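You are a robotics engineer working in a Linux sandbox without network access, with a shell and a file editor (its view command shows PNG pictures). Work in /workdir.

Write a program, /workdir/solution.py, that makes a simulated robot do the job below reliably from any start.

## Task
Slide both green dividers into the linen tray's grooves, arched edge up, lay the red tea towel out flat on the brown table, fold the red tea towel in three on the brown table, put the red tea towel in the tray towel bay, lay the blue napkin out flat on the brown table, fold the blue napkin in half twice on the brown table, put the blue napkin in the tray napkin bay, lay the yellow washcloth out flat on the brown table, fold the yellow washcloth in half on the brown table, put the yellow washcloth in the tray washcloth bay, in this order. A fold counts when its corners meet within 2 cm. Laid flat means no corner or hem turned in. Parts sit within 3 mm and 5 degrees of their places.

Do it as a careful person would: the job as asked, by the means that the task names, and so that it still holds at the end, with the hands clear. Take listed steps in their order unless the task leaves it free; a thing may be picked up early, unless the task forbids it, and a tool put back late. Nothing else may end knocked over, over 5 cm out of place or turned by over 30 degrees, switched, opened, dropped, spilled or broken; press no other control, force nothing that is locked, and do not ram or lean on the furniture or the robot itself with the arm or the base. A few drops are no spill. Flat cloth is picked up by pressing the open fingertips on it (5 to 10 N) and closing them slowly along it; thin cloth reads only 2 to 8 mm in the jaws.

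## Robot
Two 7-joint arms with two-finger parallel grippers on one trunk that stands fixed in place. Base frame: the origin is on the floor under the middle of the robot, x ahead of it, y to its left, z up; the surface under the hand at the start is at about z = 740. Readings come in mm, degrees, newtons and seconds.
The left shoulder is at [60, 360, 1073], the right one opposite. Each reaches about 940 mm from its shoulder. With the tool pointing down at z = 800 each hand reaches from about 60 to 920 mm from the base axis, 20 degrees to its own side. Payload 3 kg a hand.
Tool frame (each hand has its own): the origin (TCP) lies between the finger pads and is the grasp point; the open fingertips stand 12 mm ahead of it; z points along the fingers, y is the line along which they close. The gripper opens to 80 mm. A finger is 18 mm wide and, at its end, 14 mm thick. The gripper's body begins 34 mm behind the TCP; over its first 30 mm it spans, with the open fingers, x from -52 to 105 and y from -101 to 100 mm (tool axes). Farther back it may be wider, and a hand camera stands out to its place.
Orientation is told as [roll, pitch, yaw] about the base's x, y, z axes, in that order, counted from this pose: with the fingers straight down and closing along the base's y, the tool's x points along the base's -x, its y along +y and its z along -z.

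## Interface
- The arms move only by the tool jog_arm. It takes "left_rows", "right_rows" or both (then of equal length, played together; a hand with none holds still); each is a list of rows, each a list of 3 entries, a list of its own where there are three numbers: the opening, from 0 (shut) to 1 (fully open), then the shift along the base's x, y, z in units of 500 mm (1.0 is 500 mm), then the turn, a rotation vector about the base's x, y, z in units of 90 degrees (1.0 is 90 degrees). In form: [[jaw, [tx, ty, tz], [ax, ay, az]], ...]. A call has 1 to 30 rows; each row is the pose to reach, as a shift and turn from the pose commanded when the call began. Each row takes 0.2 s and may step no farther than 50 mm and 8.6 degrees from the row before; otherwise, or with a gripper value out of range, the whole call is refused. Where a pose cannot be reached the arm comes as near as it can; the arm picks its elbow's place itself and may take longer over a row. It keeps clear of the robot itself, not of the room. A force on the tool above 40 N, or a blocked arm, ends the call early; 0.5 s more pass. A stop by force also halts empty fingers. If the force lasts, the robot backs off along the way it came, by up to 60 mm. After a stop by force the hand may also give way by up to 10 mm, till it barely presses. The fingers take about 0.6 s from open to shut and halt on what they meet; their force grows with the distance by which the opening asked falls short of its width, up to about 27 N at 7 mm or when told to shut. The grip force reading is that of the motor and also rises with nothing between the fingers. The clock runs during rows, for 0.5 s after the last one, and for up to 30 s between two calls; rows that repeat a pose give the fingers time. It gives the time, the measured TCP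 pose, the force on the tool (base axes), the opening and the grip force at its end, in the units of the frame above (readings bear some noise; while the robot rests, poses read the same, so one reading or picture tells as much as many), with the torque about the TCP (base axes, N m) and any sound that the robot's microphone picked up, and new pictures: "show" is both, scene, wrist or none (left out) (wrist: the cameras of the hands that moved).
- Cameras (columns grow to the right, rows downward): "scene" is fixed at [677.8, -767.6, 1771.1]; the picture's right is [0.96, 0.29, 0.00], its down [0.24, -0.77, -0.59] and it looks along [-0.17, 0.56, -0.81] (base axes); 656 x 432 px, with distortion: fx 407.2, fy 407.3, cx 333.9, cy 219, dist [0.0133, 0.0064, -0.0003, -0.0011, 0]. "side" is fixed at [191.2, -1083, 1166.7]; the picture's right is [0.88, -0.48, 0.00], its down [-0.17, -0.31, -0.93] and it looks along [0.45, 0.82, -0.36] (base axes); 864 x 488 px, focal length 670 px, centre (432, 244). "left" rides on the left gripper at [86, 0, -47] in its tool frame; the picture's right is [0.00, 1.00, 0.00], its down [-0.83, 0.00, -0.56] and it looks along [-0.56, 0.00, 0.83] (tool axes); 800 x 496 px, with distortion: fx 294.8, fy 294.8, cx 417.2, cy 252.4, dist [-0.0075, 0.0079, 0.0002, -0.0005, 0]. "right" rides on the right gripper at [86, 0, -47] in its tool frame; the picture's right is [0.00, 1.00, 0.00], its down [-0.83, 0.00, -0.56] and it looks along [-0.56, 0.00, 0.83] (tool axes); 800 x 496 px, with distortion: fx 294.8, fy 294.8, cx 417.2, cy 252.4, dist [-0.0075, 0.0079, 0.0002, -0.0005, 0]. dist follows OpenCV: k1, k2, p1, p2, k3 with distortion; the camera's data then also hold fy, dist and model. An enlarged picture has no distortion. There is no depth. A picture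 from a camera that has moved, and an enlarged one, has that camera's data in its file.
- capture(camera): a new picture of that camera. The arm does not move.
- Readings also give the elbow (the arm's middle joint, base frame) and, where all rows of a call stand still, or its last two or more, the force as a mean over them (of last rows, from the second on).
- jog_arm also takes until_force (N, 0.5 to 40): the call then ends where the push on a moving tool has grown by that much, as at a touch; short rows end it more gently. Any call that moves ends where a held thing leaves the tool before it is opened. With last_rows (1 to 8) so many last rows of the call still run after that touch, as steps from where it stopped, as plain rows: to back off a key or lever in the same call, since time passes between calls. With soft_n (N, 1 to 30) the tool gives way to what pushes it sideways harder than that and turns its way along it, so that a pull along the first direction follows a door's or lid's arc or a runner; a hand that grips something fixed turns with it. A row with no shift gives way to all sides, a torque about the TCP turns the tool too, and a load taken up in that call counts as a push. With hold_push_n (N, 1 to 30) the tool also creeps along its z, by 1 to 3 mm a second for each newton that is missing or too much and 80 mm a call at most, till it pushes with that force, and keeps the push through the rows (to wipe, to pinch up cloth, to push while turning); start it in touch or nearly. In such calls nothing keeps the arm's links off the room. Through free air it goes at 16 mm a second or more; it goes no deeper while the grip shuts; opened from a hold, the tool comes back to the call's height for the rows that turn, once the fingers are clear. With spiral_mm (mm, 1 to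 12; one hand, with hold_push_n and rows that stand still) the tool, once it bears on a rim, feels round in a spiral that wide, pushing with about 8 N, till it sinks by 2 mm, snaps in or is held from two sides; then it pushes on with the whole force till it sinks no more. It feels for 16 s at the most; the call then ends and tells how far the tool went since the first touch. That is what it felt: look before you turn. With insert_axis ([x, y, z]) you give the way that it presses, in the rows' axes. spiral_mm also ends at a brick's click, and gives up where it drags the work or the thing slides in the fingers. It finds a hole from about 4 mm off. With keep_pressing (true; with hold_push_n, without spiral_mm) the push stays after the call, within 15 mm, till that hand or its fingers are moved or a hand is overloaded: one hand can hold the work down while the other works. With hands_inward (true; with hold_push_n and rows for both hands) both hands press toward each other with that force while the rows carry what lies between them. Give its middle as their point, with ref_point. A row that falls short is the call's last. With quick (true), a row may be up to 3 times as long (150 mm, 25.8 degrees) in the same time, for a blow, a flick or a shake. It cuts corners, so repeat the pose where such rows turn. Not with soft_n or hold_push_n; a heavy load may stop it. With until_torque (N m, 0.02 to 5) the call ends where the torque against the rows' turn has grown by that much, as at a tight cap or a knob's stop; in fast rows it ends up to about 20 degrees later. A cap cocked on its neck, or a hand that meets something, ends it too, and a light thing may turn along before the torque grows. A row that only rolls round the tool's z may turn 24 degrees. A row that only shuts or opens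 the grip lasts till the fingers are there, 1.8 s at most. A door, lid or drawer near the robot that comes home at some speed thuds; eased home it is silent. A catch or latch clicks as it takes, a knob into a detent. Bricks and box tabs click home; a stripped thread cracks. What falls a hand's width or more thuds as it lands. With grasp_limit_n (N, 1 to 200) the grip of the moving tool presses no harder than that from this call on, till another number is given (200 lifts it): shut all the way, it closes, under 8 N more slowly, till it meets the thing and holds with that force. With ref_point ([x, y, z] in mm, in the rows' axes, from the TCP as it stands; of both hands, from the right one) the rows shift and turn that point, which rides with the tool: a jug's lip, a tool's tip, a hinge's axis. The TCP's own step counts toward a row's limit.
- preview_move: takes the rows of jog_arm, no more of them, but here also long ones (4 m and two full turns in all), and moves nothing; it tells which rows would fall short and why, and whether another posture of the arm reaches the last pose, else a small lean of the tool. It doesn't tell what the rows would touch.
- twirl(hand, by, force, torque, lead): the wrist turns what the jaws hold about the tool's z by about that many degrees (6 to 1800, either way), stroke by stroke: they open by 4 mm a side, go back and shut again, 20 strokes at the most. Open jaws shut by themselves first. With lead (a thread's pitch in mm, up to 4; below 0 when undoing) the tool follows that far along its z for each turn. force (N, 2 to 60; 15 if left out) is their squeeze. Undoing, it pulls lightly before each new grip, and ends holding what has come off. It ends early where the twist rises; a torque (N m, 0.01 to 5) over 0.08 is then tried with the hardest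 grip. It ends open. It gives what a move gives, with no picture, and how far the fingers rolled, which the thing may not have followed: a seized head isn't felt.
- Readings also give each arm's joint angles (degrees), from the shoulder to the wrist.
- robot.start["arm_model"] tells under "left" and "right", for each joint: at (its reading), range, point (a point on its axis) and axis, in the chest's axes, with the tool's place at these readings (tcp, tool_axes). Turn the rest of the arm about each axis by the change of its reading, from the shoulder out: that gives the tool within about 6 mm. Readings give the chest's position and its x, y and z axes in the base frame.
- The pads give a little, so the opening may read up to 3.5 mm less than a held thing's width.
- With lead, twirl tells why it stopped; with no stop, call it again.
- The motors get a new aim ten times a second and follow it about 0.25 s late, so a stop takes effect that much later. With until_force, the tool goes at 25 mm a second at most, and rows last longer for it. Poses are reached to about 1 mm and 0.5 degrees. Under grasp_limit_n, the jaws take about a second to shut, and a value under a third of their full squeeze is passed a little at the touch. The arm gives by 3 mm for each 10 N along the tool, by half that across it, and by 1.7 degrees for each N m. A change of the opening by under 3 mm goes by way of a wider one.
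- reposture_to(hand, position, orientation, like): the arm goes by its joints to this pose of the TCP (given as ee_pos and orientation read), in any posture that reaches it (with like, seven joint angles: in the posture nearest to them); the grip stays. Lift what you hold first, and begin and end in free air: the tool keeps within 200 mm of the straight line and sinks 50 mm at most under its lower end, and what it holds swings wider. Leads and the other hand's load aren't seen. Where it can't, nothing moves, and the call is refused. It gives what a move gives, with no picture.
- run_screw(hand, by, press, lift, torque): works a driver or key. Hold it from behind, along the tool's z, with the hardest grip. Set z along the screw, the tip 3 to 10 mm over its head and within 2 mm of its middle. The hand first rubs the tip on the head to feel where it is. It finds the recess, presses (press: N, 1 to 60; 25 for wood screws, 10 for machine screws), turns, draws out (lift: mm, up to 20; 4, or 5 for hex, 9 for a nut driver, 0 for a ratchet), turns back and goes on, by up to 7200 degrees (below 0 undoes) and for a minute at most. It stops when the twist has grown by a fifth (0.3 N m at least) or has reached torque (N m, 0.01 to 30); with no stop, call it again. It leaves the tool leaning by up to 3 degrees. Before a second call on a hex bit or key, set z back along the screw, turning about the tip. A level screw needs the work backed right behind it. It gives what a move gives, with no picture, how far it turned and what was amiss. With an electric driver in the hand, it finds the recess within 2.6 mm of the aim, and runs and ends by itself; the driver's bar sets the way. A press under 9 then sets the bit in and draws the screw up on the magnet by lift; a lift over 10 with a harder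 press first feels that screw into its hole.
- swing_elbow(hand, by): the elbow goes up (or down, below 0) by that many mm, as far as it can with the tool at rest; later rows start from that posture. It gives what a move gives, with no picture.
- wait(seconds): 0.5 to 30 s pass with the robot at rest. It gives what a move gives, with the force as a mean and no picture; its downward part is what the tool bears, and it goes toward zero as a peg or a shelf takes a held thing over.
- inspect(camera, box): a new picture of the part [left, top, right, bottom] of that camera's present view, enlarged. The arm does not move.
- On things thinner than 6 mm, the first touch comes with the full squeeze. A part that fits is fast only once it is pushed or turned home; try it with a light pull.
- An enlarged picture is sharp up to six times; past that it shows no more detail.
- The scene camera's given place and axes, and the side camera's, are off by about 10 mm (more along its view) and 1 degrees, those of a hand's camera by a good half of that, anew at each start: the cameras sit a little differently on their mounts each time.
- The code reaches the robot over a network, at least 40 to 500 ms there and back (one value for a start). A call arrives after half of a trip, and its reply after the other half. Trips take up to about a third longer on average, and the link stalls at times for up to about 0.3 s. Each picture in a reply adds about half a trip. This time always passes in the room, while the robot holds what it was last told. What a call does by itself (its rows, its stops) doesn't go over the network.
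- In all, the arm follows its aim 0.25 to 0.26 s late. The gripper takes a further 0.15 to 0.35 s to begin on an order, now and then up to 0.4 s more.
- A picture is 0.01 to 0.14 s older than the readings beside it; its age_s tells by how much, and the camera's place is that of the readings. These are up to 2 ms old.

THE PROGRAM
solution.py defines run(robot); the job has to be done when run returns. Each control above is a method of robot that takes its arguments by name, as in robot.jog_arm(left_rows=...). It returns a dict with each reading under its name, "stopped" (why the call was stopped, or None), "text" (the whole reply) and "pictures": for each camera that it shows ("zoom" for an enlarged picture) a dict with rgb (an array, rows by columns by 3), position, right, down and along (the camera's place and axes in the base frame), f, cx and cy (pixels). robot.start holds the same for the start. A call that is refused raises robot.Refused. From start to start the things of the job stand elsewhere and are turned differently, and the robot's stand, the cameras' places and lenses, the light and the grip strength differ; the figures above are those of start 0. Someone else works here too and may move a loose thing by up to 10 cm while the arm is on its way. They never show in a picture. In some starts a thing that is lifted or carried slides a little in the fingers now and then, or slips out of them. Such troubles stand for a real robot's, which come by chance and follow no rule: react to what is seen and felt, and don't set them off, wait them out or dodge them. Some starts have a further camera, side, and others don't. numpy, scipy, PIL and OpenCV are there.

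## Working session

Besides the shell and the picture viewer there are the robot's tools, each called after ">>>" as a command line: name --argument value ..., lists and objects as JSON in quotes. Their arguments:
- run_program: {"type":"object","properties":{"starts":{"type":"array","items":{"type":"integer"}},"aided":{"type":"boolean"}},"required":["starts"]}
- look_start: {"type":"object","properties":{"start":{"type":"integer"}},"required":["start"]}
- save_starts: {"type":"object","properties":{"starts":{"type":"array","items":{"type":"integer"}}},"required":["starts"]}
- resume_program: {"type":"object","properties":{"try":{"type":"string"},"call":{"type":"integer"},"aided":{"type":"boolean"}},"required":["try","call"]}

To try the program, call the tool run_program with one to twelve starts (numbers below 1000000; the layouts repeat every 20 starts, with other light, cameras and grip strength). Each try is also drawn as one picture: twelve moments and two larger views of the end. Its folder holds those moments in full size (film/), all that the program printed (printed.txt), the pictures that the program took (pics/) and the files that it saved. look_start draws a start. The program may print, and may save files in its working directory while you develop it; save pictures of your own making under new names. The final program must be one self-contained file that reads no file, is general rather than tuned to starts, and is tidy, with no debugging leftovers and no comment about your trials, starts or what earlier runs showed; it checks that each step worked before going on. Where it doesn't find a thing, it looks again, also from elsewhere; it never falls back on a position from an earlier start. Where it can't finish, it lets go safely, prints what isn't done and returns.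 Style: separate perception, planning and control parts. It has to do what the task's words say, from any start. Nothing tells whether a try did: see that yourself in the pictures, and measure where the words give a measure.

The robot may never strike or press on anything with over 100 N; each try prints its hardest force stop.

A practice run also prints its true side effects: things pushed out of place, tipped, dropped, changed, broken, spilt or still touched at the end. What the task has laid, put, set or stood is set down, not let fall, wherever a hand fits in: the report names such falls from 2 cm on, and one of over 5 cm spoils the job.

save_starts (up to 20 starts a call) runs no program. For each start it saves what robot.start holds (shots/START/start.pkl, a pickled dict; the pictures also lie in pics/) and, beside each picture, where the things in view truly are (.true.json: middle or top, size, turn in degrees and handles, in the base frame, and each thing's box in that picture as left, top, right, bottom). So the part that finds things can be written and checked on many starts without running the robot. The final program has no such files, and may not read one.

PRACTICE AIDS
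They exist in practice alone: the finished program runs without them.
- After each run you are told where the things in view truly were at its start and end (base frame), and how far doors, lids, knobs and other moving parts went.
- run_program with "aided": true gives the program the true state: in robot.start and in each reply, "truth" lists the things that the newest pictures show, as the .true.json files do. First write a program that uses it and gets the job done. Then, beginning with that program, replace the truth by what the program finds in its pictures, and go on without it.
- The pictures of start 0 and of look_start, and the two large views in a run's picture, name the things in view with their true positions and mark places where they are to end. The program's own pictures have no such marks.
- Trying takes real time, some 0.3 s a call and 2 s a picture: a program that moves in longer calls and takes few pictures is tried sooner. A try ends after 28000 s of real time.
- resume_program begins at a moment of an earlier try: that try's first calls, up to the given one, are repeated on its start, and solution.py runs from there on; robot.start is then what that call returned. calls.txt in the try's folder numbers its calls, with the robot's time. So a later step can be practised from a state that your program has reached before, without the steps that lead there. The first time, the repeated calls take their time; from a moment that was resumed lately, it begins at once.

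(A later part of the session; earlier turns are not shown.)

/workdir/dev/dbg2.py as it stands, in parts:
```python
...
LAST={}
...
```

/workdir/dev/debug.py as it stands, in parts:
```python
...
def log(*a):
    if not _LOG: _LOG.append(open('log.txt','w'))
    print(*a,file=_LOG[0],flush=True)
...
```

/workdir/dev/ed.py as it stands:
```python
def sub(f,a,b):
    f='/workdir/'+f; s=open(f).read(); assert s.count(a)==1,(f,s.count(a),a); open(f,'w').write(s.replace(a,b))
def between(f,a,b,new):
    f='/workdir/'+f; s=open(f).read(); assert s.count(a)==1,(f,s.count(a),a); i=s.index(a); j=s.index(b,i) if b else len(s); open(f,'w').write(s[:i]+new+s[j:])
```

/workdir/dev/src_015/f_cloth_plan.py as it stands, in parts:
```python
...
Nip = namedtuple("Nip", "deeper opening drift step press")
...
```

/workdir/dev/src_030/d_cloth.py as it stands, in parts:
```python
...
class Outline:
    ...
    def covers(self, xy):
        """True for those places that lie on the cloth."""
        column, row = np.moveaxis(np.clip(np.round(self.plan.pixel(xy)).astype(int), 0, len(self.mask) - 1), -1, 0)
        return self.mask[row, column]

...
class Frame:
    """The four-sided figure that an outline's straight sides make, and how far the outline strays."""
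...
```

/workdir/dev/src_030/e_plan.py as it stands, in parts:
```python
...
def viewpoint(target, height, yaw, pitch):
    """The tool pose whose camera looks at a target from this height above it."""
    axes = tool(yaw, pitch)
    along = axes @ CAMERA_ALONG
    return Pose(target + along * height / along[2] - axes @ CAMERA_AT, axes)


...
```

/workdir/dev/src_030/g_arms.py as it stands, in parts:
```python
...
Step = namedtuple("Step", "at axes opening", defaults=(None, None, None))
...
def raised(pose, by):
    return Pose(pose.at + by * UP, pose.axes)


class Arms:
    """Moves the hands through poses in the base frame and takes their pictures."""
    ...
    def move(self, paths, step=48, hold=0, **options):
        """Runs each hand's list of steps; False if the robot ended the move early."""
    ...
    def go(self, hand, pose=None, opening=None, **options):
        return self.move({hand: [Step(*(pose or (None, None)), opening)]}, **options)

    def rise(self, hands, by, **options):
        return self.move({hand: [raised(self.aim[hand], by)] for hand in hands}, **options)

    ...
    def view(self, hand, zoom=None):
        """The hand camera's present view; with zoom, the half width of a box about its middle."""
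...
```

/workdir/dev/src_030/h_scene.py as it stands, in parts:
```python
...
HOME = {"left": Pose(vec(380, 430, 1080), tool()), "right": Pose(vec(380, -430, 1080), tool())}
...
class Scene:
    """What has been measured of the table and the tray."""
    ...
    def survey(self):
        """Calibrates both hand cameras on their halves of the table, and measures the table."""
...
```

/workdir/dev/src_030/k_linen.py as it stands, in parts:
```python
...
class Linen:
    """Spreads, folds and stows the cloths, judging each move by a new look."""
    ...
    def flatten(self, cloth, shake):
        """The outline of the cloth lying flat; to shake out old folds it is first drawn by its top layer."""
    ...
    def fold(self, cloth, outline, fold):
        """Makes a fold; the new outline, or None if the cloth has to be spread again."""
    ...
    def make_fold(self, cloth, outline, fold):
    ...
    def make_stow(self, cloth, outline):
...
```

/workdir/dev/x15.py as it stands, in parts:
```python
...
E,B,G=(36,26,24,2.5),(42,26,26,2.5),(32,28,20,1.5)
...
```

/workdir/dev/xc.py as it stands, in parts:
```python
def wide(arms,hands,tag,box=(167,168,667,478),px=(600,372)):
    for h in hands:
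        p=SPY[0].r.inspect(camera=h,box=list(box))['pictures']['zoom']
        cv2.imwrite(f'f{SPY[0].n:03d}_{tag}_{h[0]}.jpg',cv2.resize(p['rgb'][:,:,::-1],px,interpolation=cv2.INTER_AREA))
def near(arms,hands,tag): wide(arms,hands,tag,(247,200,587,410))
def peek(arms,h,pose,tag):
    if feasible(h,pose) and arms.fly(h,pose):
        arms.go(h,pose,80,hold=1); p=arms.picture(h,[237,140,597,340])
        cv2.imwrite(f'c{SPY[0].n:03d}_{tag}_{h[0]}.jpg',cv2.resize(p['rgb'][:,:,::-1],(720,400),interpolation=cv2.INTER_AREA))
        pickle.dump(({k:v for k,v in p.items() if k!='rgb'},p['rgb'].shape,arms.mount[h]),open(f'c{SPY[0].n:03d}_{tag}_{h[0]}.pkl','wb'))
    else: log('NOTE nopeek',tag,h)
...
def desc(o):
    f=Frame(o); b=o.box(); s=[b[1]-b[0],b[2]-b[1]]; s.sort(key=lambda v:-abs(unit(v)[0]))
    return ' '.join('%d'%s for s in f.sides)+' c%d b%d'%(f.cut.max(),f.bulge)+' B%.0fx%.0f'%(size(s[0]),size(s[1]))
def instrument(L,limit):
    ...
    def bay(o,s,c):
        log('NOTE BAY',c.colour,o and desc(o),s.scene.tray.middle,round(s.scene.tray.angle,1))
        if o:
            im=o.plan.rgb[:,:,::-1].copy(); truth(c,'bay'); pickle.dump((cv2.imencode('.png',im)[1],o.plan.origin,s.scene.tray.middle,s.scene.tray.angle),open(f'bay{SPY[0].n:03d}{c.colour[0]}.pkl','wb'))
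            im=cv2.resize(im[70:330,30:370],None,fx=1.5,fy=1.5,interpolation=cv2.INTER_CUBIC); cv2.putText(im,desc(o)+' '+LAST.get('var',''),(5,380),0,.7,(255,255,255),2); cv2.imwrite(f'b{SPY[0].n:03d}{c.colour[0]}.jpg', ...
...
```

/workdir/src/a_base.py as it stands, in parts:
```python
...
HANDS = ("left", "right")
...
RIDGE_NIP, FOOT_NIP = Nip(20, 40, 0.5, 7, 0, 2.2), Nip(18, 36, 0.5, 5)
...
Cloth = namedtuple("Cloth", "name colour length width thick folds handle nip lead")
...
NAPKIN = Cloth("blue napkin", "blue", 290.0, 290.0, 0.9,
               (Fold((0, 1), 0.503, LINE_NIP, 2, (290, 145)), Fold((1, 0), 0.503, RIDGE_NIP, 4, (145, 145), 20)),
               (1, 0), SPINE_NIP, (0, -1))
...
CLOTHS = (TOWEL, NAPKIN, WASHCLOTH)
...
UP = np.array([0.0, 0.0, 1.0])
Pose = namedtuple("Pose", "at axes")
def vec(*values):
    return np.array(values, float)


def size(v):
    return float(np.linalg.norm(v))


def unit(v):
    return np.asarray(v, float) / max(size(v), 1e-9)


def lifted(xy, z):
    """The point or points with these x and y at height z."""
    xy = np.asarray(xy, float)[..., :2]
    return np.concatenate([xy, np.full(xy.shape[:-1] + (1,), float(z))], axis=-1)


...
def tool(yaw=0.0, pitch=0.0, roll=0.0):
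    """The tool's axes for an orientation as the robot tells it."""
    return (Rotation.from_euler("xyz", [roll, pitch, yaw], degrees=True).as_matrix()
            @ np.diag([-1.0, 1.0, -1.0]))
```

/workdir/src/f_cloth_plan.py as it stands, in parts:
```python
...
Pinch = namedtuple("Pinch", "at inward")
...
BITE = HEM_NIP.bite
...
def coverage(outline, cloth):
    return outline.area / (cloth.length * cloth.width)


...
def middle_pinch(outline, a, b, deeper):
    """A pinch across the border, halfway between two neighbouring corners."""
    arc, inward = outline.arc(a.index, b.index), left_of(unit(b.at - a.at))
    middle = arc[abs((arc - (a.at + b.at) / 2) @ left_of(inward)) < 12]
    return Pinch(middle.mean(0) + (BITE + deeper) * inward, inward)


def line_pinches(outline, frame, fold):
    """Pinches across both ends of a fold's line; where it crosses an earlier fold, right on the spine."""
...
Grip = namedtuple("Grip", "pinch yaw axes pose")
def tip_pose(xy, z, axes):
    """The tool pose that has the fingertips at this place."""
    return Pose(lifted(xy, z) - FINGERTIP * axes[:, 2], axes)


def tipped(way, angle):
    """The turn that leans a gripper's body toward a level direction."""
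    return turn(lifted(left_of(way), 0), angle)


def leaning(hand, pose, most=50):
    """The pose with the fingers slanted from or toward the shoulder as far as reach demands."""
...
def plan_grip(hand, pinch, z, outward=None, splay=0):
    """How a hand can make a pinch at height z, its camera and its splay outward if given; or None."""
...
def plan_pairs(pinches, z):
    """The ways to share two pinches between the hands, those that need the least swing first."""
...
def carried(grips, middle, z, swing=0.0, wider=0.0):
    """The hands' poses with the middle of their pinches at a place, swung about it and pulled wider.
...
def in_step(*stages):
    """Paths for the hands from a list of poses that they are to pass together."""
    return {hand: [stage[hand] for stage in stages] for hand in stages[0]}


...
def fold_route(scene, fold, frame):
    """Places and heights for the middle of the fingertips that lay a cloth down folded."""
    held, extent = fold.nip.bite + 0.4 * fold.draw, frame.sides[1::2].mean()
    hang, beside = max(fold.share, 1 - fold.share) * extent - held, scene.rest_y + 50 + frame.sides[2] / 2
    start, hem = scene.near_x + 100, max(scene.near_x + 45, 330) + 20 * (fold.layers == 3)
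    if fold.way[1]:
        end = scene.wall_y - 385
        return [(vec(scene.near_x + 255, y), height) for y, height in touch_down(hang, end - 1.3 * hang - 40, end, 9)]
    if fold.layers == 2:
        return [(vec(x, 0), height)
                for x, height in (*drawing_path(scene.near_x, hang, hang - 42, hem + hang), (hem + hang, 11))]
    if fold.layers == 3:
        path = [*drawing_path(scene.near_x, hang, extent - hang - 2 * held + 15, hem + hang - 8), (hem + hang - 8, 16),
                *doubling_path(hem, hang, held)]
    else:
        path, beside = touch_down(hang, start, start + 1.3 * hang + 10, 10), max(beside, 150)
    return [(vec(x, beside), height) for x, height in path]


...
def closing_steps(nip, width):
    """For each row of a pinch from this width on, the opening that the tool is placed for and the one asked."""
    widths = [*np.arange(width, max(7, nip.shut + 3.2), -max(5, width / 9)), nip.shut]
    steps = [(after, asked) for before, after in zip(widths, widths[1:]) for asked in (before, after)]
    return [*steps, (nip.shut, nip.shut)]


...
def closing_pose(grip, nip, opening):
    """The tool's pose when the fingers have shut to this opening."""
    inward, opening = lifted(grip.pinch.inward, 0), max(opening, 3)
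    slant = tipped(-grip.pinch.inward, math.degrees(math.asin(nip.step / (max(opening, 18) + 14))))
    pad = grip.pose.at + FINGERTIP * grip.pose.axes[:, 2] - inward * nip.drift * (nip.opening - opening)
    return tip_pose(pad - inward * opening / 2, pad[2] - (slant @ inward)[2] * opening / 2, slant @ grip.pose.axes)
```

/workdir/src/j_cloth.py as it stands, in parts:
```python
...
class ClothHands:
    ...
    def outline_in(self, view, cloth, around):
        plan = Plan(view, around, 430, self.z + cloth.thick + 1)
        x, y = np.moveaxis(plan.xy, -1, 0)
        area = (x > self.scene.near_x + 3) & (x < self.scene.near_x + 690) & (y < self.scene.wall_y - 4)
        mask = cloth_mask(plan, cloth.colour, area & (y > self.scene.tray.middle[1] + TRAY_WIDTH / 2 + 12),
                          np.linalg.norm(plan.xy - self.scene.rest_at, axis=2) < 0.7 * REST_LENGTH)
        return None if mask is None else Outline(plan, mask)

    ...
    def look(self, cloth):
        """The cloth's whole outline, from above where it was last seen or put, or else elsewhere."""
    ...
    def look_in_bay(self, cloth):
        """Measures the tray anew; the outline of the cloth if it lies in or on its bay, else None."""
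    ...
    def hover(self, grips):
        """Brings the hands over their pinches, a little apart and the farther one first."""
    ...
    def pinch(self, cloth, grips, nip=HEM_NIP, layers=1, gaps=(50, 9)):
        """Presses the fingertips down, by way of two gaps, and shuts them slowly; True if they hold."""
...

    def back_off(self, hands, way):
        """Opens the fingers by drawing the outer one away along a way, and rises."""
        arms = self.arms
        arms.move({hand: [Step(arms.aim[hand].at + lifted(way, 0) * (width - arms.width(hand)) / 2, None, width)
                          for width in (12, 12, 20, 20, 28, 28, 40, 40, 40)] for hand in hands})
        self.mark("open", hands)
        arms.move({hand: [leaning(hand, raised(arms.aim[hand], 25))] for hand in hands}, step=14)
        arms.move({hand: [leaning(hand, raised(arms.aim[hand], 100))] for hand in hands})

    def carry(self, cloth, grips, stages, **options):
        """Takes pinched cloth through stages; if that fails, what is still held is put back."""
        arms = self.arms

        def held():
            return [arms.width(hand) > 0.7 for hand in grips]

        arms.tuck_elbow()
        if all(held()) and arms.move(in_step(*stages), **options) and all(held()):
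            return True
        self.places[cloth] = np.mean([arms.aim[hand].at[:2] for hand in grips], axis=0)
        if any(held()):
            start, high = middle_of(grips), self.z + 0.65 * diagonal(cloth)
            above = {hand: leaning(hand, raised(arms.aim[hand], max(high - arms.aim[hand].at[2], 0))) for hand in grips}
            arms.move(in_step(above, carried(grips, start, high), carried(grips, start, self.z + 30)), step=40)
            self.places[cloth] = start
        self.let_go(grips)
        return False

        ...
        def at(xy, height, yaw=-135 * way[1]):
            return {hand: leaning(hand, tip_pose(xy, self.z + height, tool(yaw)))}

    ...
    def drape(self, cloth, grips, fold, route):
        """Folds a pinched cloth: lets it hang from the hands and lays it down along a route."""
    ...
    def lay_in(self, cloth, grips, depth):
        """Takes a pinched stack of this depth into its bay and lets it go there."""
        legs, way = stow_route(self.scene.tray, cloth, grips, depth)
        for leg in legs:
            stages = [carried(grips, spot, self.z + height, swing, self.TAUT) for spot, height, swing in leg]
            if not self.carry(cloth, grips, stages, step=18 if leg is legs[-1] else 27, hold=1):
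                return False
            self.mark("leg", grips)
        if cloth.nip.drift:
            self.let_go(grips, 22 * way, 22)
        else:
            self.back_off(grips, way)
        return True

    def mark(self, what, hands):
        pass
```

View /workdir/v/a.png

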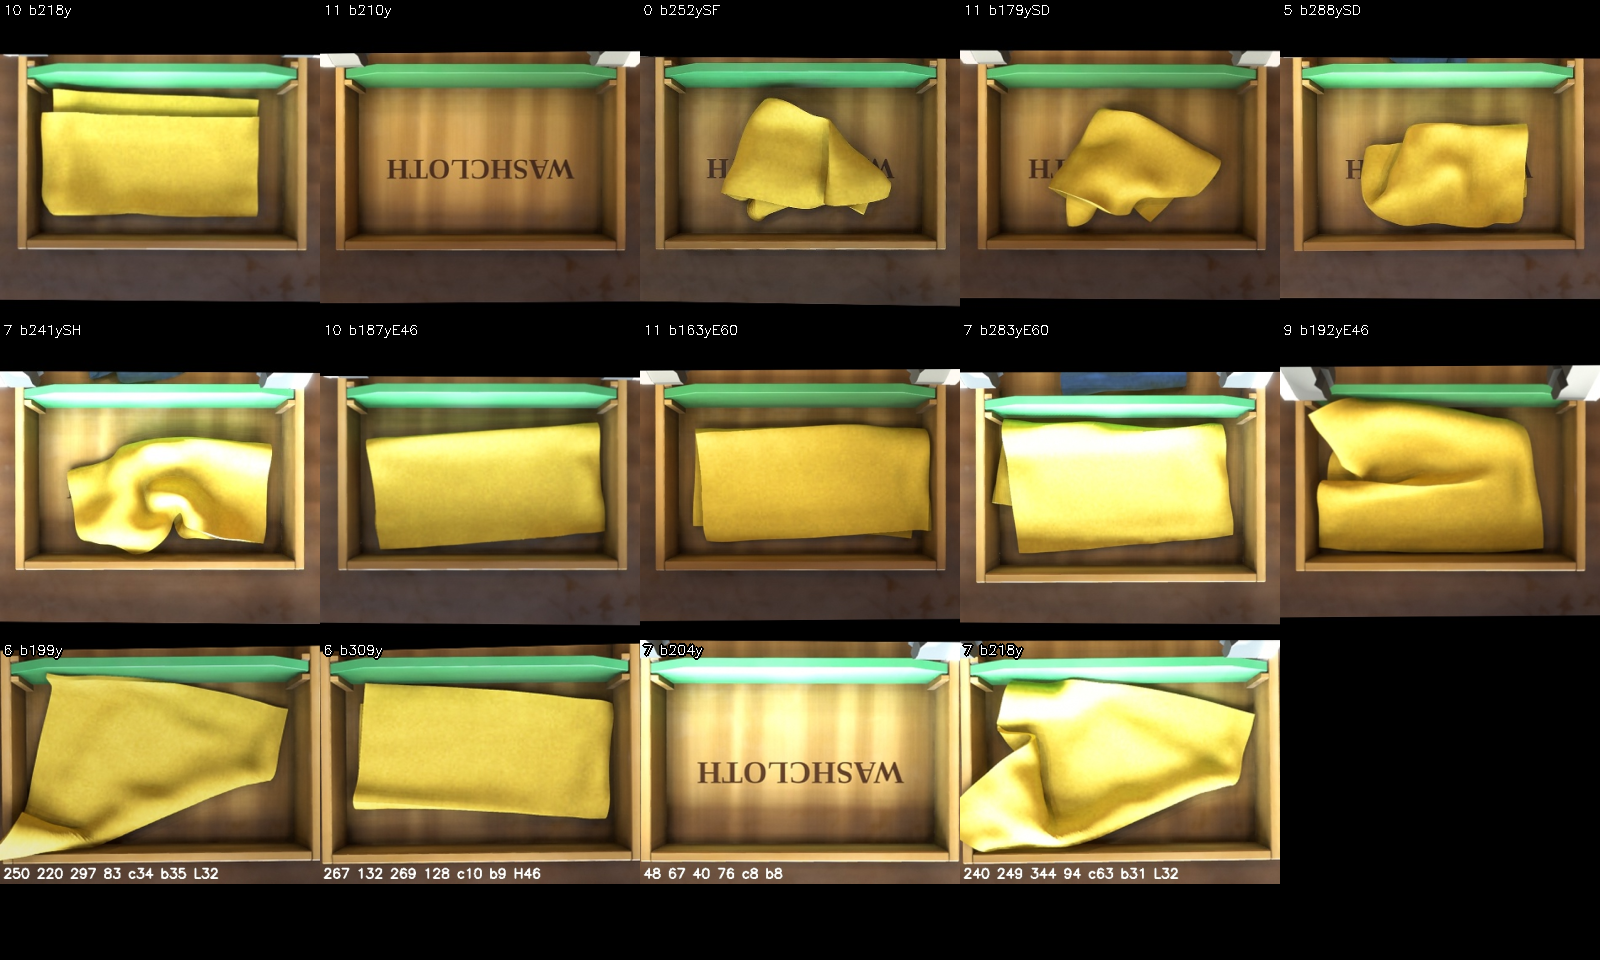

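```bash
cd /workdir; cat > /tmp/e2.py <<'EOF'
from ed import *
sub('src/f_cloth_plan.py','''    start, hem = scene.near_x + 100, max(scene.near_x + 45, 330) + 20 * (fold.layers == 3)
''','''    start, hem = scene.near_x + 100, max(scene.near_x + 45, 415 if fold.layers == 3 else 330)
''')
sub('src/f_cloth_plan.py','end = scene.wall_y - 385','end = scene.wall_y - 435')
between('src/j_cloth.py','    def back_off(','    def carry(','''    def back_off(self, hands, way):
        """Draws the outer finger away along a way; in rising, the inner one tips the held hem after it."""
        arms, way = self.arms, lifted(way, 0)
        arms.move({hand: [Step(arms.aim[hand].at + way * (width - arms.width(hand)) / 2, None, width)
                          for width in (12, 12, 20, 20, 28, 28, 40, 40, 40)] for hand in hands})
        self.mark("open", hands)
        arms.move({hand: [Step(*leaning(hand, Pose(arms.aim[hand].at + way * (40 - width) / 2 + height * UP,
                                                   arms.aim[hand].axes)), width)
                          for width, height in ((35, 4), (30, 8), (25, 13), (20, 20), (20, 32), (20, 48))]
                   for hand in hands})
        arms.move({hand: [leaning(hand, raised(arms.aim[hand], 80))] for hand in hands})

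''')
sub('src/j_cloth.py','''stages = [carried(grips, spot, self.z + height, swing, self.TAUT) for spot, height, swing in leg]''','''stages = [carried(grips, spot, self.z + height, swing, self.TAUT / 2) for spot, height, swing in leg]''')
EOF
PYTHONPATH=dev python3 /tmp/e2.py; cat > dev/x17.py <<'EOF'

LIMIT=320; END=385
# tilt, tilt after the nudge, outer edge beyond hem, nudge, press, kind
V=dict(W12=(12,12,10,10,7,''),W17=(17,17,7,7,7,''),WR=(6,17,7,13,7,''),WN=(17,17,3,9,7,''),FS=(12,12,-5,0,6,'fast'),SS=(12,12,-5,0,5,'slow'),E=(17,17,7,0,7,''),H=(12,12,-6,0,20,''))
ORDER='W12 FS W17 WR SS WN W12 FS W17 WR SS H E'.split()
PLAN={0:0,5:1,4:2,10:3,11:4,6:5,17:7,7:9,9:'T',16:'T',19:'W0',15:'W1'}
_flat=is_flat
def is_flat(o,c,l): return _flat(o,c,l+4)
def mkgrip(hand,g,at,z,outward,tilt):
    axes=tipped(outward,tilt)@tool(g.yaw); return Grip(Pinch(at,g.pinch.inward),g.yaw,axes,tip_pose(at,z+7*size(axes[:2,2]),axes))
def remeasure(H,G,way):
    arms=H.arms; arms.move({h:[Step(*raised(closing_pose(g,RIDGE_NIP,40),48),40)] for h,g in G.items()},step=30,hold=1); E={}
    for h,out in zip(HANDS,(way,-way)):
        g=G[h]; o=H.outline_in(arms.view(h),NAPKIN,g.pinch.at); runs=np.arange(50,-40,-.5)
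        e=[runs[np.argmax(o.covers(g.pinch.at+a*g.pinch.inward+runs[:,None]*out))]-1 for a in (7,-47)] if o else [9,9]
        log('NOTE mid edge',h,e); E[h]=g.pinch.at+np.clip(np.mean(e),-25,35)*out
    return E
def trial(H,G,way,name,last=False):
    arms=H.arms; t1,t2,d,nudge,press,kind=V[name]; E=remeasure(H,G,way)
    def grips(n,t,s=0): return {'left':mkgrip('left',G['left'],E['left']+(s-10.5)*way,H.z,way,12),'right':mkgrip('right',G['right'],E['right']+(9-d+n+s)*way,H.z,-way,t)}
    hs=dict.fromkeys(HANDS,8.)
    def st(g,w,up=0): return {h:Step(*raised(closing_pose(g[h],RIDGE_NIP,40),hs[h]+up),w) for h in HANDS}
    def push(g,stages,n=press,**k):
        r=arms.move(in_step(*stages),hold_push_n=n,insert_axis=[0,0,-1],**k); hs.update({h:arms.aim[h].at[2]-closing_pose(g[h],RIDGE_NIP,40).at[2] for h in HANDS}); return r
    g0,g1=grips(0,t1),grips(nudge,t2); arms.move(in_step(st(g0,40)),step=25,hold=1)
    push(g1,[st(g0,40)]*6+([st(grips(nudge*k/4,t1),40) for k in (1,2,3,4)]+[st(grips(nudge,(t1+t2)/2),40),st(g1,40)] if nudge else [st(g1,40)]*2))
    near(arms,['right'],name+'-a'); g2=g1
    if kind=='fast': g2=grips(0,t1,112); push(g2,[st(grips(0,t1,28*k),2.2) for k in (1,2,3,4,4,4)])
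    elif kind=='slow': g2=grips(0,t1,108); push(g2,[st(grips(0,t1,12*min(k,9)),0) for k in range(1,11)],grasp_limit_n=6.5)
    else: push(g2,[st(g1,w) for _,w in closing_steps(RIDGE_NIP,40)])
    for _ in range(3):
        if max(map(arms.width,HANDS))>13: log('NOTE mid again',[arms.width(h) for h in HANDS]); push(g2,[st(g2,w) for _,w in closing_steps(RIDGE_NIP,max(map(arms.width,HANDS)))],grasp_limit_n=200)
    near(arms,['right'],name+'-b')
    if not arms.move(in_step(st(g2,2.2,16)),step=8,hold=1,**({'grasp_limit_n':200} if kind=='slow' else {})): arms.move(in_step(st(g2,2.2,16)),step=8,hold=1)
    log('NOTE T',name,*['%.1f/%.0f'%(arms.width(h),arms.reading[h+'_finger_force']) for h in HANDS]); near(arms,['right'],name+'-c%.1f_%.0f'%(arms.width('right'),arms.reading['right_finger_force']))
    if last: arms.move({h:[Step(opening=0)] for h in HANDS}); return g2
    arms.move(in_step(st(g1,2.2,16),st(g1,2.2,2),st(g1,7,2)),step=14)
    push(g0,[st(g1,w) for w in (7,7,7,12,17,22,27,32,37,42,42)]+([st(grips(nudge*k/3,t2),42) for k in (2,1,0,0)] if nudge else []),6)
    return g0
def EXP(robot,key):
    T,N,W=CLOTHS
    arms,scene=bare_scene(robot); L=Linen(arms,scene); instrument(L,LIMIT); H=L.hands; plan=PLAN[key]
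    if isinstance(plan,int):
        c=N; o=L.flatten(N,shake=False); L.make_fold(N,o,N.folds[0]); o=H.look(N); log('NOTE FOLD blue 2',desc(o))
        f=N.folds[1]; frame=Frame(o,f.way); G=next(filter(H.hover,plan_pairs(line_pinches(o,frame,f),H.z))); way=unit(G['left'].pinch.at-G['right'].pinch.at)
        for k in range(plan,plan+13):
            last=arms.reading['t']>END or k==plan+12; G=trial(H,G,way,ORDER[k%len(ORDER)],last)
            if last: break
        LAST['two']=True; f=f._replace(draw=0); H.drape(N,G,f,fold_route(scene,f,frame)); LAST['tag']='F4'; o=H.look(N); log('NOTE far',desc(o)); return
    c=T if plan=='T' else W; scene.rest_y-=45; Linen.PATIENCE=LIMIT+20; o=L.flatten(c,shake=False); L.make_fold(c,o,c.folds[0]); o=H.look(c); log('NOTE far',desc(o))
    if coverage(o,c)>1.3/c.folds[-1].layers: return
    if c is W:
        K=[Nip(46,54,0,9,4.5),Nip(46,52,.5,9,4.5),Nip(60,67,.25,9,4.5),Nip(36,43,0,9,4.5)]; first=int(plan[1])
        for k in [2,3,1-first,first]*2:
            if arms.reading['t']>END-10: break
            nip=K[k]; fr=Frame(o,c.handle); g={'right':plan_grip('right',middle_pinch(o,*fr.tips[1:3],nip.bite-BITE),H.z,vec(-1,-1))}; H.hover(g)
            if H.pinch(c,g,nip,2):
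                w=arms.width('right'); arms.rise(['right'],35,step=12,hold=2); wide(arms,['right'],'K%d'%k); log('NOTE T K%d'%k,w,arms.width('right')); arms.rise(['right'],-27,step=12); H.back_off(g,-g['right'].pinch.inward)
            LAST['tag']='F2'; o=H.look(c); log('NOTE far',desc(o))
        Cloth.nip=property(lambda c:K[first])
    L.make_stow(c,o); H.look_in_bay(c); b=scene.tray.bay(CLOTHS.index(c))
    if c is T: peek(arms,'right',viewpoint(vec(b[0],b[1]+115,752),190,-90,4),'bay')
def bare_scene(robot):
    arms=Arms(robot); scene=Scene(arms); scene.survey(); arms.go("left", HOME["left"]); d=scene.tray.middle-(625,-480); scene.rest_y=40+d[1]; scene.rest_at=vec(780,-140)+d
    log('scene',scene.table_z,scene.near_x,scene.wall_y,scene.rest_y); return arms,scene
EOF
dev/build.sh dev/xc.py dev/x17.py; cd /tmp; sed -i "s/('blue','F2'):(410,700,116,266)/('blue','F2'):(410,700,66,216)/; s/('red','F3'):(342,482,10,262)/('red','F3'):(412,552,10,262)/" d7.py; python3 d7.py 0 9 19; grep -n "seen" /workdir/src/b_camera.py
```

```text
0
  274
  0
9
  99
  0
19
  234
  0
68:        self.rgb, self.seen = view.colours(lifted(self.xy, z))
94:                                             morph(plan.seen, cv2.MORPH_ERODE, 8).astype(np.uint8))
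```

>>> run_program --starts '[0,5,4,10,11,6,17,7,9,16,15,19]' --aided true

```text
start 0: the program ran to its end; ended at 436 s after 183 calls; force stops 6, the hardest at 40 N; side effects: none; picture: runs/032_start0/film.png
truly, at the start (base frame, mm): tray divider middle [779.0, -143.0, 771.0], turned 1.0 degrees; tray divider middle [827.0, -142.0, 771.0], turned 1.0 degrees; red tea towel middle [449.0, 341.0, 761.0]; brown table top [655.0, -60.0, 740.0], turned 90.0 degrees; tray towel bay top [434.0, -480.0, 748.0], turned 90.0 degrees; blue napkin middle [675.0, 374.0, 756.0]; tray napkin bay top [625.0, -480.0, 748.0], turned 90.0 degrees; yellow washcloth middle [716.0, 123.0, 758.0]; tray washcloth bay top [817.0, -480.0, 748.0], turned 90.0 degrees; slotted rest middle [803.0, -142.0, 750.0], turned -89.0 degrees; linen tray middle [625.0, -480.0, 762.0], turned 0.0 degrees
truly, at the end (base frame, mm): tray divider middle [779.0, -143.0, 771.0], turned 1.0 degrees; tray divider middle [827.0, -142.0, 771.0], turned 1.0 degrees; red tea towel middle [452.0, 504.0, 756.0]; brown table top [655.0, -60.0, 740.0], turned 90.0 degrees; tray towel bay top [434.0, -480.0, 748.0], turned 90.0 degrees; blue napkin middle [535.0, 154.0, 747.0]; tray napkin bay top [625.0, -480.0, 748.0], turned 90.0 degrees; yellow washcloth middle [718.0, 490.0, 759.0]; tray washcloth bay top [817.0, -480.0, 748.0], turned 90.0 degrees; linen tray middle [625.0, -480.0, 762.0], turned 0.0 degrees

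start 5: the program ran to its end; ended at 445 s after 185 calls; force stops 2, the hardest at 40 N; side effects: none; picture: runs/032_start5/film.png
truly, at the start (base frame, mm): tray divider middle [786.0, -131.0, 771.0], turned 2.0 degrees; tray divider middle [834.0, -129.0, 771.0], turned 2.0 degrees; red tea towel middle [449.0, 340.0, 761.0]; brown table top [655.0, -60.0, 740.0], turned 90.0 degrees; tray towel bay top [434.0, -480.0, 748.0], turned 90.0 degrees; blue napkin middle [675.0, 374.0, 756.0]; tray napkin bay top [625.0, -480.0, 748.0], turned 90.0 degrees; yellow washcloth middle [716.0, 122.0, 758.0]; tray washcloth bay top [817.0, -480.0, 748.0], turned 90.0 degrees; linen tray middle [625.0, -480.0, 762.0], turned 0.0 degrees; slotted rest middle [810.0, -130.0, 750.0], turned -88.0 degrees
truly, at the end (base frame, mm): tray divider middle [786.0, -131.0, 771.0], turned 2.0 degrees; tray divider middle [834.0, -129.0, 771.0], turned 2.0 degrees; red tea towel middle [472.0, 487.0, 759.0]; brown table top [655.0, -60.0, 740.0], turned 90.0 degrees; tray towel bay top [434.0, -480.0, 748.0], turned 90.0 degrees; blue napkin middle [514.0, 185.0, 750.0]; tray napkin bay top [625.0, -480.0, 748.0], turned 90.0 degrees; yellow washcloth middle [716.0, 494.0, 761.0]; tray washcloth bay top [817.0, -480.0, 748.0], turned 90.0 degrees; linen tray middle [625.0, -480.0, 762.0], turned 0.0 degrees

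start 4: the program ran to its end; ended at 353 s after 114 calls; force stops 1, the hardest at 40 N; side effects: none; picture: runs/032_start4/film.png
truly, at the start (base frame, mm): tray divider middle [728.0, -74.0, 771.0], turned -1.0 degrees; tray divider middle [776.0, -75.0, 771.0], turned -1.0 degrees; red tea towel middle [399.0, 390.0, 761.0]; brown table top [605.0, -10.0, 740.0], turned 90.0 degrees; tray towel bay top [384.0, -430.0, 748.0], turned 90.0 degrees; blue napkin middle [625.0, 424.0, 756.0]; tray napkin bay top [575.0, -430.0, 748.0], turned 90.0 degrees; yellow washcloth middle [666.0, 172.0, 758.0]; tray washcloth bay top [767.0, -430.0, 748.0], turned 90.0 degrees; linen tray middle [575.0, -430.0, 762.0], turned 0.0 degrees; slotted rest middle [752.0, -75.0, 750.0], turned -91.0 degrees
truly, at the end (base frame, mm): tray divider middle [728.0, -74.0, 771.0], turned -1.0 degrees; tray divider middle [776.0, -75.0, 771.0], turned -1.0 degrees; red tea towel middle [410.0, 539.0, 762.0]; brown table top [605.0, -10.0, 740.0], turned 90.0 degrees; tray towel bay top [384.0, -430.0, 748.0], turned 90.0 degrees; blue napkin middle [374.0, -12.0, 748.0]; tray napkin bay top [575.0, -430.0, 748.0], turned 90.0 degrees; yellow washcloth middle [674.0, 553.0, 762.0]; tray washcloth bay top [767.0, -430.0, 748.0], turned 90.0 degrees; slotted rest middle [752.0, -75.0, 750.0], turned -91.0 degrees
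D blue 2',desc(o))
           ~~~~~~~~~^^^^^^^^^^^^^^^
  File "solution.py", line 2115, in _w
    r=g(*a,**k); after(r,*a,**k); return r
  File "solution.py", line 1970, in flatten
    raise Unfinished(f"the {cloth.name} would not lie flat")
<run_path>.Unfinished: the blue napkin would not lie flat

start 10: the program ran to its end; ended at 435 s after 198 calls; force stops 7, the hardest at 40 N; side effects: none; picture: runs/032_start10/film.png
truly, at the start (base frame, mm): tray divider middle [765.0, -152.0, 771.0], turned -9.0 degrees; tray divider middle [812.0, -159.0, 771.0], turned -9.0 degrees; red tea towel middle [449.0, 340.0, 761.0]; brown table top [655.0, -60.0, 740.0], turned 90.0 degrees; tray towel bay top [434.0, -480.0, 748.0], turned 90.0 degrees; blue napkin middle [675.0, 374.0, 756.0]; tray napkin bay top [625.0, -480.0, 748.0], turned 90.0 degrees; yellow washcloth middle [716.0, 122.0, 758.0]; tray washcloth bay top [817.0, -480.0, 748.0], turned 90.0 degrees; linen tray middle [625.0, -480.0, 762.0], turned 0.0 degrees; slotted rest middle [789.0, -156.0, 750.0], turned -99.0 degrees
truly, at the end (base frame, mm): tray divider middle [765.0, -152.0, 771.0], turned -9.0 degrees; tray divider middle [812.0, -159.0, 771.0], turned -9.0 degrees; red tea towel middle [457.0, 505.0, 760.0]; brown table top [655.0, -60.0, 740.0], turned 90.0 degrees; tray towel bay top [434.0, -480.0, 748.0], turned 90.0 degrees; blue napkin middle [540.0, 157.0, 746.0]; tray napkin bay top [625.0, -480.0, 748.0], turned 90.0 degrees; yellow washcloth middle [726.0, 483.0, 761.0]; tray washcloth bay top [817.0, -480.0, 748.0], turned 90.0 degrees; linen tray middle [625.0, -480.0, 762.0], turned 0.0 degrees

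start 11: the program ran to its end; ended at 440 s after 202 calls; force stops 6, the hardest at 40 N; side effects: none; picture: runs/032_start11/film.png
truly, at the start (base frame, mm): tray divider middle [762.0, -142.0, 771.0], turned 16.0 degrees; tray divider middle [808.0, -129.0, 771.0], turned 16.0 degrees; red tea towel middle [449.0, 341.0, 761.0]; brown table top [655.0, -60.0, 740.0], turned 90.0 degrees; tray towel bay top [434.0, -480.0, 748.0], turned 90.0 degrees; blue napkin middle [675.0, 374.0, 756.0]; tray napkin bay top [625.0, -480.0, 748.0], turned 90.0 degrees; yellow washcloth middle [716.0, 123.0, 758.0]; tray washcloth bay top [817.0, -480.0, 748.0], turned 90.0 degrees; slotted rest middle [785.0, -136.0, 750.0], turned -74.0 degrees; linen tray middle [625.0, -480.0, 762.0], turned 0.0 degrees
truly, at the end (base frame, mm): tray divider middle [762.0, -142.0, 771.0], turned 16.0 degrees; tray divider middle [808.0, -129.0, 771.0], turned 16.0 degrees; red tea towel middle [460.0, 495.0, 756.0]; brown table top [655.0, -60.0, 740.0], turned 90.0 degrees; tray towel bay top [434.0, -480.0, 748.0], turned 90.0 degrees; blue napkin middle [516.0, 183.0, 746.0]; tray napkin bay top [625.0, -480.0, 748.0], turned 90.0 degrees; yellow washcloth middle [716.0, 499.0, 762.0]; tray washcloth bay top [817.0, -480.0, 748.0], turned 90.0 degrees; linen tray middle [625.0, -480.0, 762.0], turned 0.0 degrees

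start 6: the program ran to its end; ended at 343 s after 118 calls; force stops 0; side effects: none; picture: runs/032_start6/film.png
truly, at the start (base frame, mm): tray divider middle [775.0, -142.0, 771.0], turned 16.0 degrees; tray divider middle [821.0, -129.0, 771.0], turned 16.0 degrees; red tea towel middle [449.0, 341.0, 761.0]; brown table top [655.0, -60.0, 740.0], turned 90.0 degrees; tray towel bay top [434.0, -480.0, 748.0], turned 90.0 degrees; blue napkin middle [675.0, 374.0, 756.0]; tray napkin bay top [625.0, -480.0, 748.0], turned 90.0 degrees; yellow washcloth middle [716.0, 123.0, 758.0]; tray washcloth bay top [817.0, -480.0, 748.0], turned 90.0 degrees; slotted rest middle [798.0, -136.0, 750.0], turned -74.0 degrees; linen tray middle [625.0, -480.0, 762.0], turned 0.0 degrees
truly, at the end (base frame, mm): tray divider middle [775.0, -142.0, 771.0], turned 16.0 degrees; tray divider middle [821.0, -129.0, 771.0], turned 16.0 degrees; red tea towel middle [457.0, 483.0, 758.0]; brown table top [655.0, -60.0, 740.0], turned 90.0 degrees; tray towel bay top [434.0, -480.0, 748.0], turned 90.0 degrees; blue napkin middle [553.0, 235.0, 742.0]; tray napkin bay top [625.0, -480.0, 748.0], turned 90.0 degrees; yellow washcloth middle [720.0, 500.0, 763.0]; tray washcloth bay top [817.0, -480.0, 748.0], turned 90.0 degrees; slotted rest middle [798.0, -136.0, 750.0], turned -74.0 degrees
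D blue 2',desc(o))
           ~~~~~~~~~^^^^^^^^^^^^^^^
  File "solution.py", line 2115, in _w
    r=g(*a,**k); after(r,*a,**k); return r
  File "solution.py", line 1970, in flatten
    raise Unfinished(f"the {cloth.name} would not lie flat")
<run_path>.Unfinished: the blue napkin would not lie flat

start 17: the program ran to its end; ended at 431 s after 164 calls; force stops 1, the hardest at 40 N; side effects: none; picture: runs/032_start17/film.png
truly, at the start (base frame, mm): tray divider middle [763.0, -152.0, 771.0], turned -6.0 degrees; tray divider middle [811.0, -157.0, 771.0], turned -6.0 degrees; red tea towel middle [449.0, 341.0, 761.0]; brown table top [655.0, -60.0, 740.0], turned 90.0 degrees; tray towel bay top [434.0, -480.0, 748.0], turned 90.0 degrees; blue napkin middle [675.0, 374.0, 756.0]; tray napkin bay top [625.0, -480.0, 748.0], turned 90.0 degrees; yellow washcloth middle [716.0, 123.0, 758.0]; tray washcloth bay top [817.0, -480.0, 748.0], turned 90.0 degrees; linen tray middle [625.0, -480.0, 762.0], turned 0.0 degrees; slotted rest middle [787.0, -154.0, 750.0], turned -96.0 degrees
truly, at the end (base frame, mm): tray divider middle [763.0, -152.0, 771.0], turned -6.0 degrees; tray divider middle [811.0, -157.0, 771.0], turned -6.0 degrees; red tea towel middle [460.0, 488.0, 757.0]; brown table top [655.0, -60.0, 740.0], turned 90.0 degrees; tray towel bay top [434.0, -480.0, 748.0], turned 90.0 degrees; blue napkin middle [544.0, 163.0, 745.0]; tray napkin bay top [625.0, -480.0, 748.0], turned 90.0 degrees; yellow washcloth middle [720.0, 497.0, 758.0]; tray washcloth bay top [817.0, -480.0, 748.0], turned 90.0 degrees; linen tray middle [625.0, -480.0, 762.0], turned 0.0 degrees

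start 7: the program ran to its end; ended at 444 s after 191 calls; force stops 6, the hardest at 40 N; side effects: none; picture: runs/032_start7/film.png
truly, at the start (base frame, mm): tray divider middle [790.0, -138.0, 771.0], turned 7.0 degrees; tray divider middle [838.0, -132.0, 771.0], turned 7.0 degrees; red tea towel middle [449.0, 341.0, 761.0]; brown table top [655.0, -60.0, 740.0], turned 90.0 degrees; tray towel bay top [434.0, -480.0, 748.0], turned 90.0 degrees; blue napkin middle [675.0, 374.0, 756.0]; tray napkin bay top [625.0, -480.0, 748.0], turned 90.0 degrees; yellow washcloth middle [716.0, 123.0, 758.0]; tray washcloth bay top [817.0, -480.0, 748.0], turned 90.0 degrees; linen tray middle [625.0, -480.0, 762.0], turned 0.0 degrees; slotted rest middle [814.0, -135.0, 750.0], turned -83.0 degrees
truly, at the end (base frame, mm): tray divider middle [790.0, -138.0, 771.0], turned 7.0 degrees; tray divider middle [838.0, -132.0, 771.0], turned 7.0 degrees; red tea towel middle [463.0, 502.0, 758.0]; brown table top [655.0, -60.0, 740.0], turned 90.0 degrees; tray towel bay top [434.0, -480.0, 748.0], turned 90.0 degrees; blue napkin middle [518.0, 178.0, 744.0]; tray napkin bay top [625.0, -480.0, 748.0], turned 90.0 degrees; yellow washcloth middle [723.0, 498.0, 759.0]; tray washcloth bay top [817.0, -480.0, 748.0], turned 90.0 degrees; linen tray middle [625.0, -480.0, 762.0], turned 0.0 degrees

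start 9: the program ran to its end; ended at 367 s after 126 calls; force stops 0; side effects: none; picture: runs/032_start9/film.png
truly, at the start (base frame, mm): tray divider middle [700.0, -126.0, 771.0], turned -20.0 degrees; tray divider middle [745.0, -143.0, 771.0], turned -20.0 degrees; red tea towel middle [449.0, 341.0, 761.0]; brown table top [655.0, -60.0, 740.0], turned 90.0 degrees; tray towel bay top [434.0, -480.0, 748.0], turned 90.0 degrees; blue napkin middle [675.0, 374.0, 756.0]; tray napkin bay top [625.0, -480.0, 748.0], turned 90.0 degrees; yellow washcloth middle [716.0, 123.0, 758.0]; tray washcloth bay top [817.0, -480.0, 748.0], turned 90.0 degrees; slotted rest middle [722.0, -135.0, 750.0], turned -110.0 degrees
truly, at the end (base frame, mm): tray divider middle [700.0, -126.0, 771.0], turned -20.0 degrees; tray divider middle [744.0, -142.0, 771.0], turned -20.0 degrees; red tea towel middle [432.0, -477.0, 753.0]; brown table top [655.0, -60.0, 740.0], turned 90.0 degrees; tray towel bay top [434.0, -480.0, 748.0], turned 90.0 degrees; blue napkin middle [713.0, 514.0, 759.0]; tray napkin bay top [625.0, -480.0, 748.0], turned 90.0 degrees; yellow washcloth middle [451.0, 501.0, 761.0]; tray washcloth bay top [817.0, -480.0, 748.0], turned 90.0 degrees; linen tray middle [625.0, -480.0, 762.0], turned 0.0 degrees; slotted rest middle [722.0, -135.0, 750.0], turned -110.0 degrees

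start 16: the program ran to its end; ended at 322 s after 112 calls; force stops 0; side effects: none; picture: runs/032_start16/film.png
truly, at the start (base frame, mm): tray divider middle [715.0, -157.0, 771.0], turned 27.0 degrees; tray divider middle [758.0, -136.0, 771.0], turned 27.0 degrees; red tea towel middle [449.0, 340.0, 761.0]; brown table top [655.0, -60.0, 740.0], turned 90.0 degrees; tray towel bay top [434.0, -480.0, 748.0], turned 90.0 degrees; blue napkin middle [675.0, 374.0, 756.0]; tray napkin bay top [625.0, -480.0, 748.0], turned 90.0 degrees; yellow washcloth middle [716.0, 122.0, 758.0]; tray washcloth bay top [817.0, -480.0, 748.0], turned 90.0 degrees; slotted rest middle [736.0, -147.0, 750.0], turned -63.0 degrees; linen tray middle [625.0, -480.0, 762.0], turned 0.0 degrees
truly, at the end (base frame, mm): tray divider middle [715.0, -157.0, 771.0], turned 27.0 degrees; tray divider middle [758.0, -136.0, 771.0], turned 27.0 degrees; red tea towel middle [437.0, -479.0, 752.0]; brown table top [655.0, -60.0, 740.0], turned 90.0 degrees; tray towel bay top [434.0, -480.0, 748.0], turned 90.0 degrees; blue napkin middle [713.0, 514.0, 759.0]; tray napkin bay top [625.0, -480.0, 748.0], turned 90.0 degrees; yellow washcloth middle [443.0, 490.0, 761.0]; tray washcloth bay top [817.0, -480.0, 748.0], turned 90.0 degrees; linen tray middle [625.0, -480.0, 762.0], turned 0.0 degrees; slotted rest middle [736.0, -147.0, 750.0], turned -63.0 degrees

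start 15: the program ran to its end; ended at 369 s after 130 calls; force stops 0; side effects: none; picture: runs/032_start15/film.png
truly, at the start (base frame, mm): tray divider middle [719.0, -132.0, 771.0], turned -6.0 degrees; tray divider middle [767.0, -137.0, 771.0], turned -6.0 degrees; red tea towel middle [449.0, 341.0, 761.0]; brown table top [655.0, -60.0, 740.0], turned 90.0 degrees; tray towel bay top [434.0, -480.0, 748.0], turned 90.0 degrees; blue napkin middle [675.0, 374.0, 756.0]; tray napkin bay top [625.0, -480.0, 748.0], turned 90.0 degrees; yellow washcloth middle [716.0, 123.0, 758.0]; tray washcloth bay top [817.0, -480.0, 748.0], turned 90.0 degrees; slotted rest middle [743.0, -135.0, 750.0], turned -96.0 degrees; linen tray middle [625.0, -480.0, 762.0], turned 0.0 degrees
truly, at the end (base frame, mm): tray divider middle [719.0, -132.0, 771.0], turned -6.0 degrees; tray divider middle [767.0, -137.0, 771.0], turned -6.0 degrees; red tea towel middle [446.0, 491.0, 759.0]; brown table top [655.0, -60.0, 740.0], turned 90.0 degrees; tray towel bay top [434.0, -480.0, 748.0], turned 90.0 degrees; blue napkin middle [728.0, 519.0, 759.0]; tray napkin bay top [625.0, -480.0, 748.0], turned 90.0 degrees; yellow washcloth middle [534.0, 215.0, 745.0]; tray washcloth bay top [817.0, -480.0, 748.0], turned 90.0 degrees; slotted rest middle [743.0, -135.0, 750.0], turned -96.0 degrees
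                         ~~~~~~~~~^^^^^^^^^^^^^^^
  File "solution.py", line 2115, in _w
    r=g(*a,**k); after(r,*a,**k); return r
  File "solution.py", line 1970, in flatten
    raise Unfinished(f"the {cloth.name} would not lie flat")
<run_path>.Unfinished: the yellow washcloth would not lie flat

start 19: the program ran to its end; ended at 356 s after 132 calls; force stops 0; side effects: none; picture: runs/032_start19/film.png
truly, at the start (base frame, mm): tray divider middle [715.0, -118.0, 771.0], turned -26.0 degrees; tray divider middle [758.0, -139.0, 771.0], turned -26.0 degrees; red tea towel middle [449.0, 341.0, 761.0]; brown table top [655.0, -60.0, 740.0], turned 90.0 degrees; tray towel bay top [434.0, -480.0, 748.0], turned 90.0 degrees; blue napkin middle [675.0, 374.0, 756.0]; tray napkin bay top [625.0, -480.0, 748.0], turned 90.0 degrees; yellow washcloth middle [716.0, 123.0, 758.0]; tray washcloth bay top [817.0, -480.0, 748.0], turned 90.0 degrees; slotted rest middle [736.0, -128.0, 750.0], turned -116.0 degrees; linen tray middle [625.0, -480.0, 762.0], turned 0.0 degrees
truly, at the end (base frame, mm): tray divider middle [715.0, -118.0, 771.0], turned -26.0 degrees; tray divider middle [758.0, -139.0, 771.0], turned -26.0 degrees; red tea towel middle [464.0, 502.0, 758.0]; brown table top [655.0, -60.0, 740.0], turned 90.0 degrees; tray towel bay top [434.0, -480.0, 748.0], turned 90.0 degrees; blue napkin middle [710.0, 512.0, 760.0]; tray napkin bay top [625.0, -480.0, 748.0], turned 90.0 degrees; yellow washcloth middle [431.0, 205.0, 755.0]; tray washcloth bay top [817.0, -480.0, 748.0], turned 90.0 degrees; linen tray middle [625.0, -480.0, 762.0], turned 0.0 degrees
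                         ~~~~~~~~~^^^^^^^^^^^^^^^
  File "solution.py", line 2115, in _w
    r=g(*a,**k); after(r,*a,**k); return r
  File "solution.py", line 1970, in flatten
    raise Unfinished(f"the {cloth.name} would not lie flat")
<run_path>.Unfinished: the yellow washcloth would not lie flat
```

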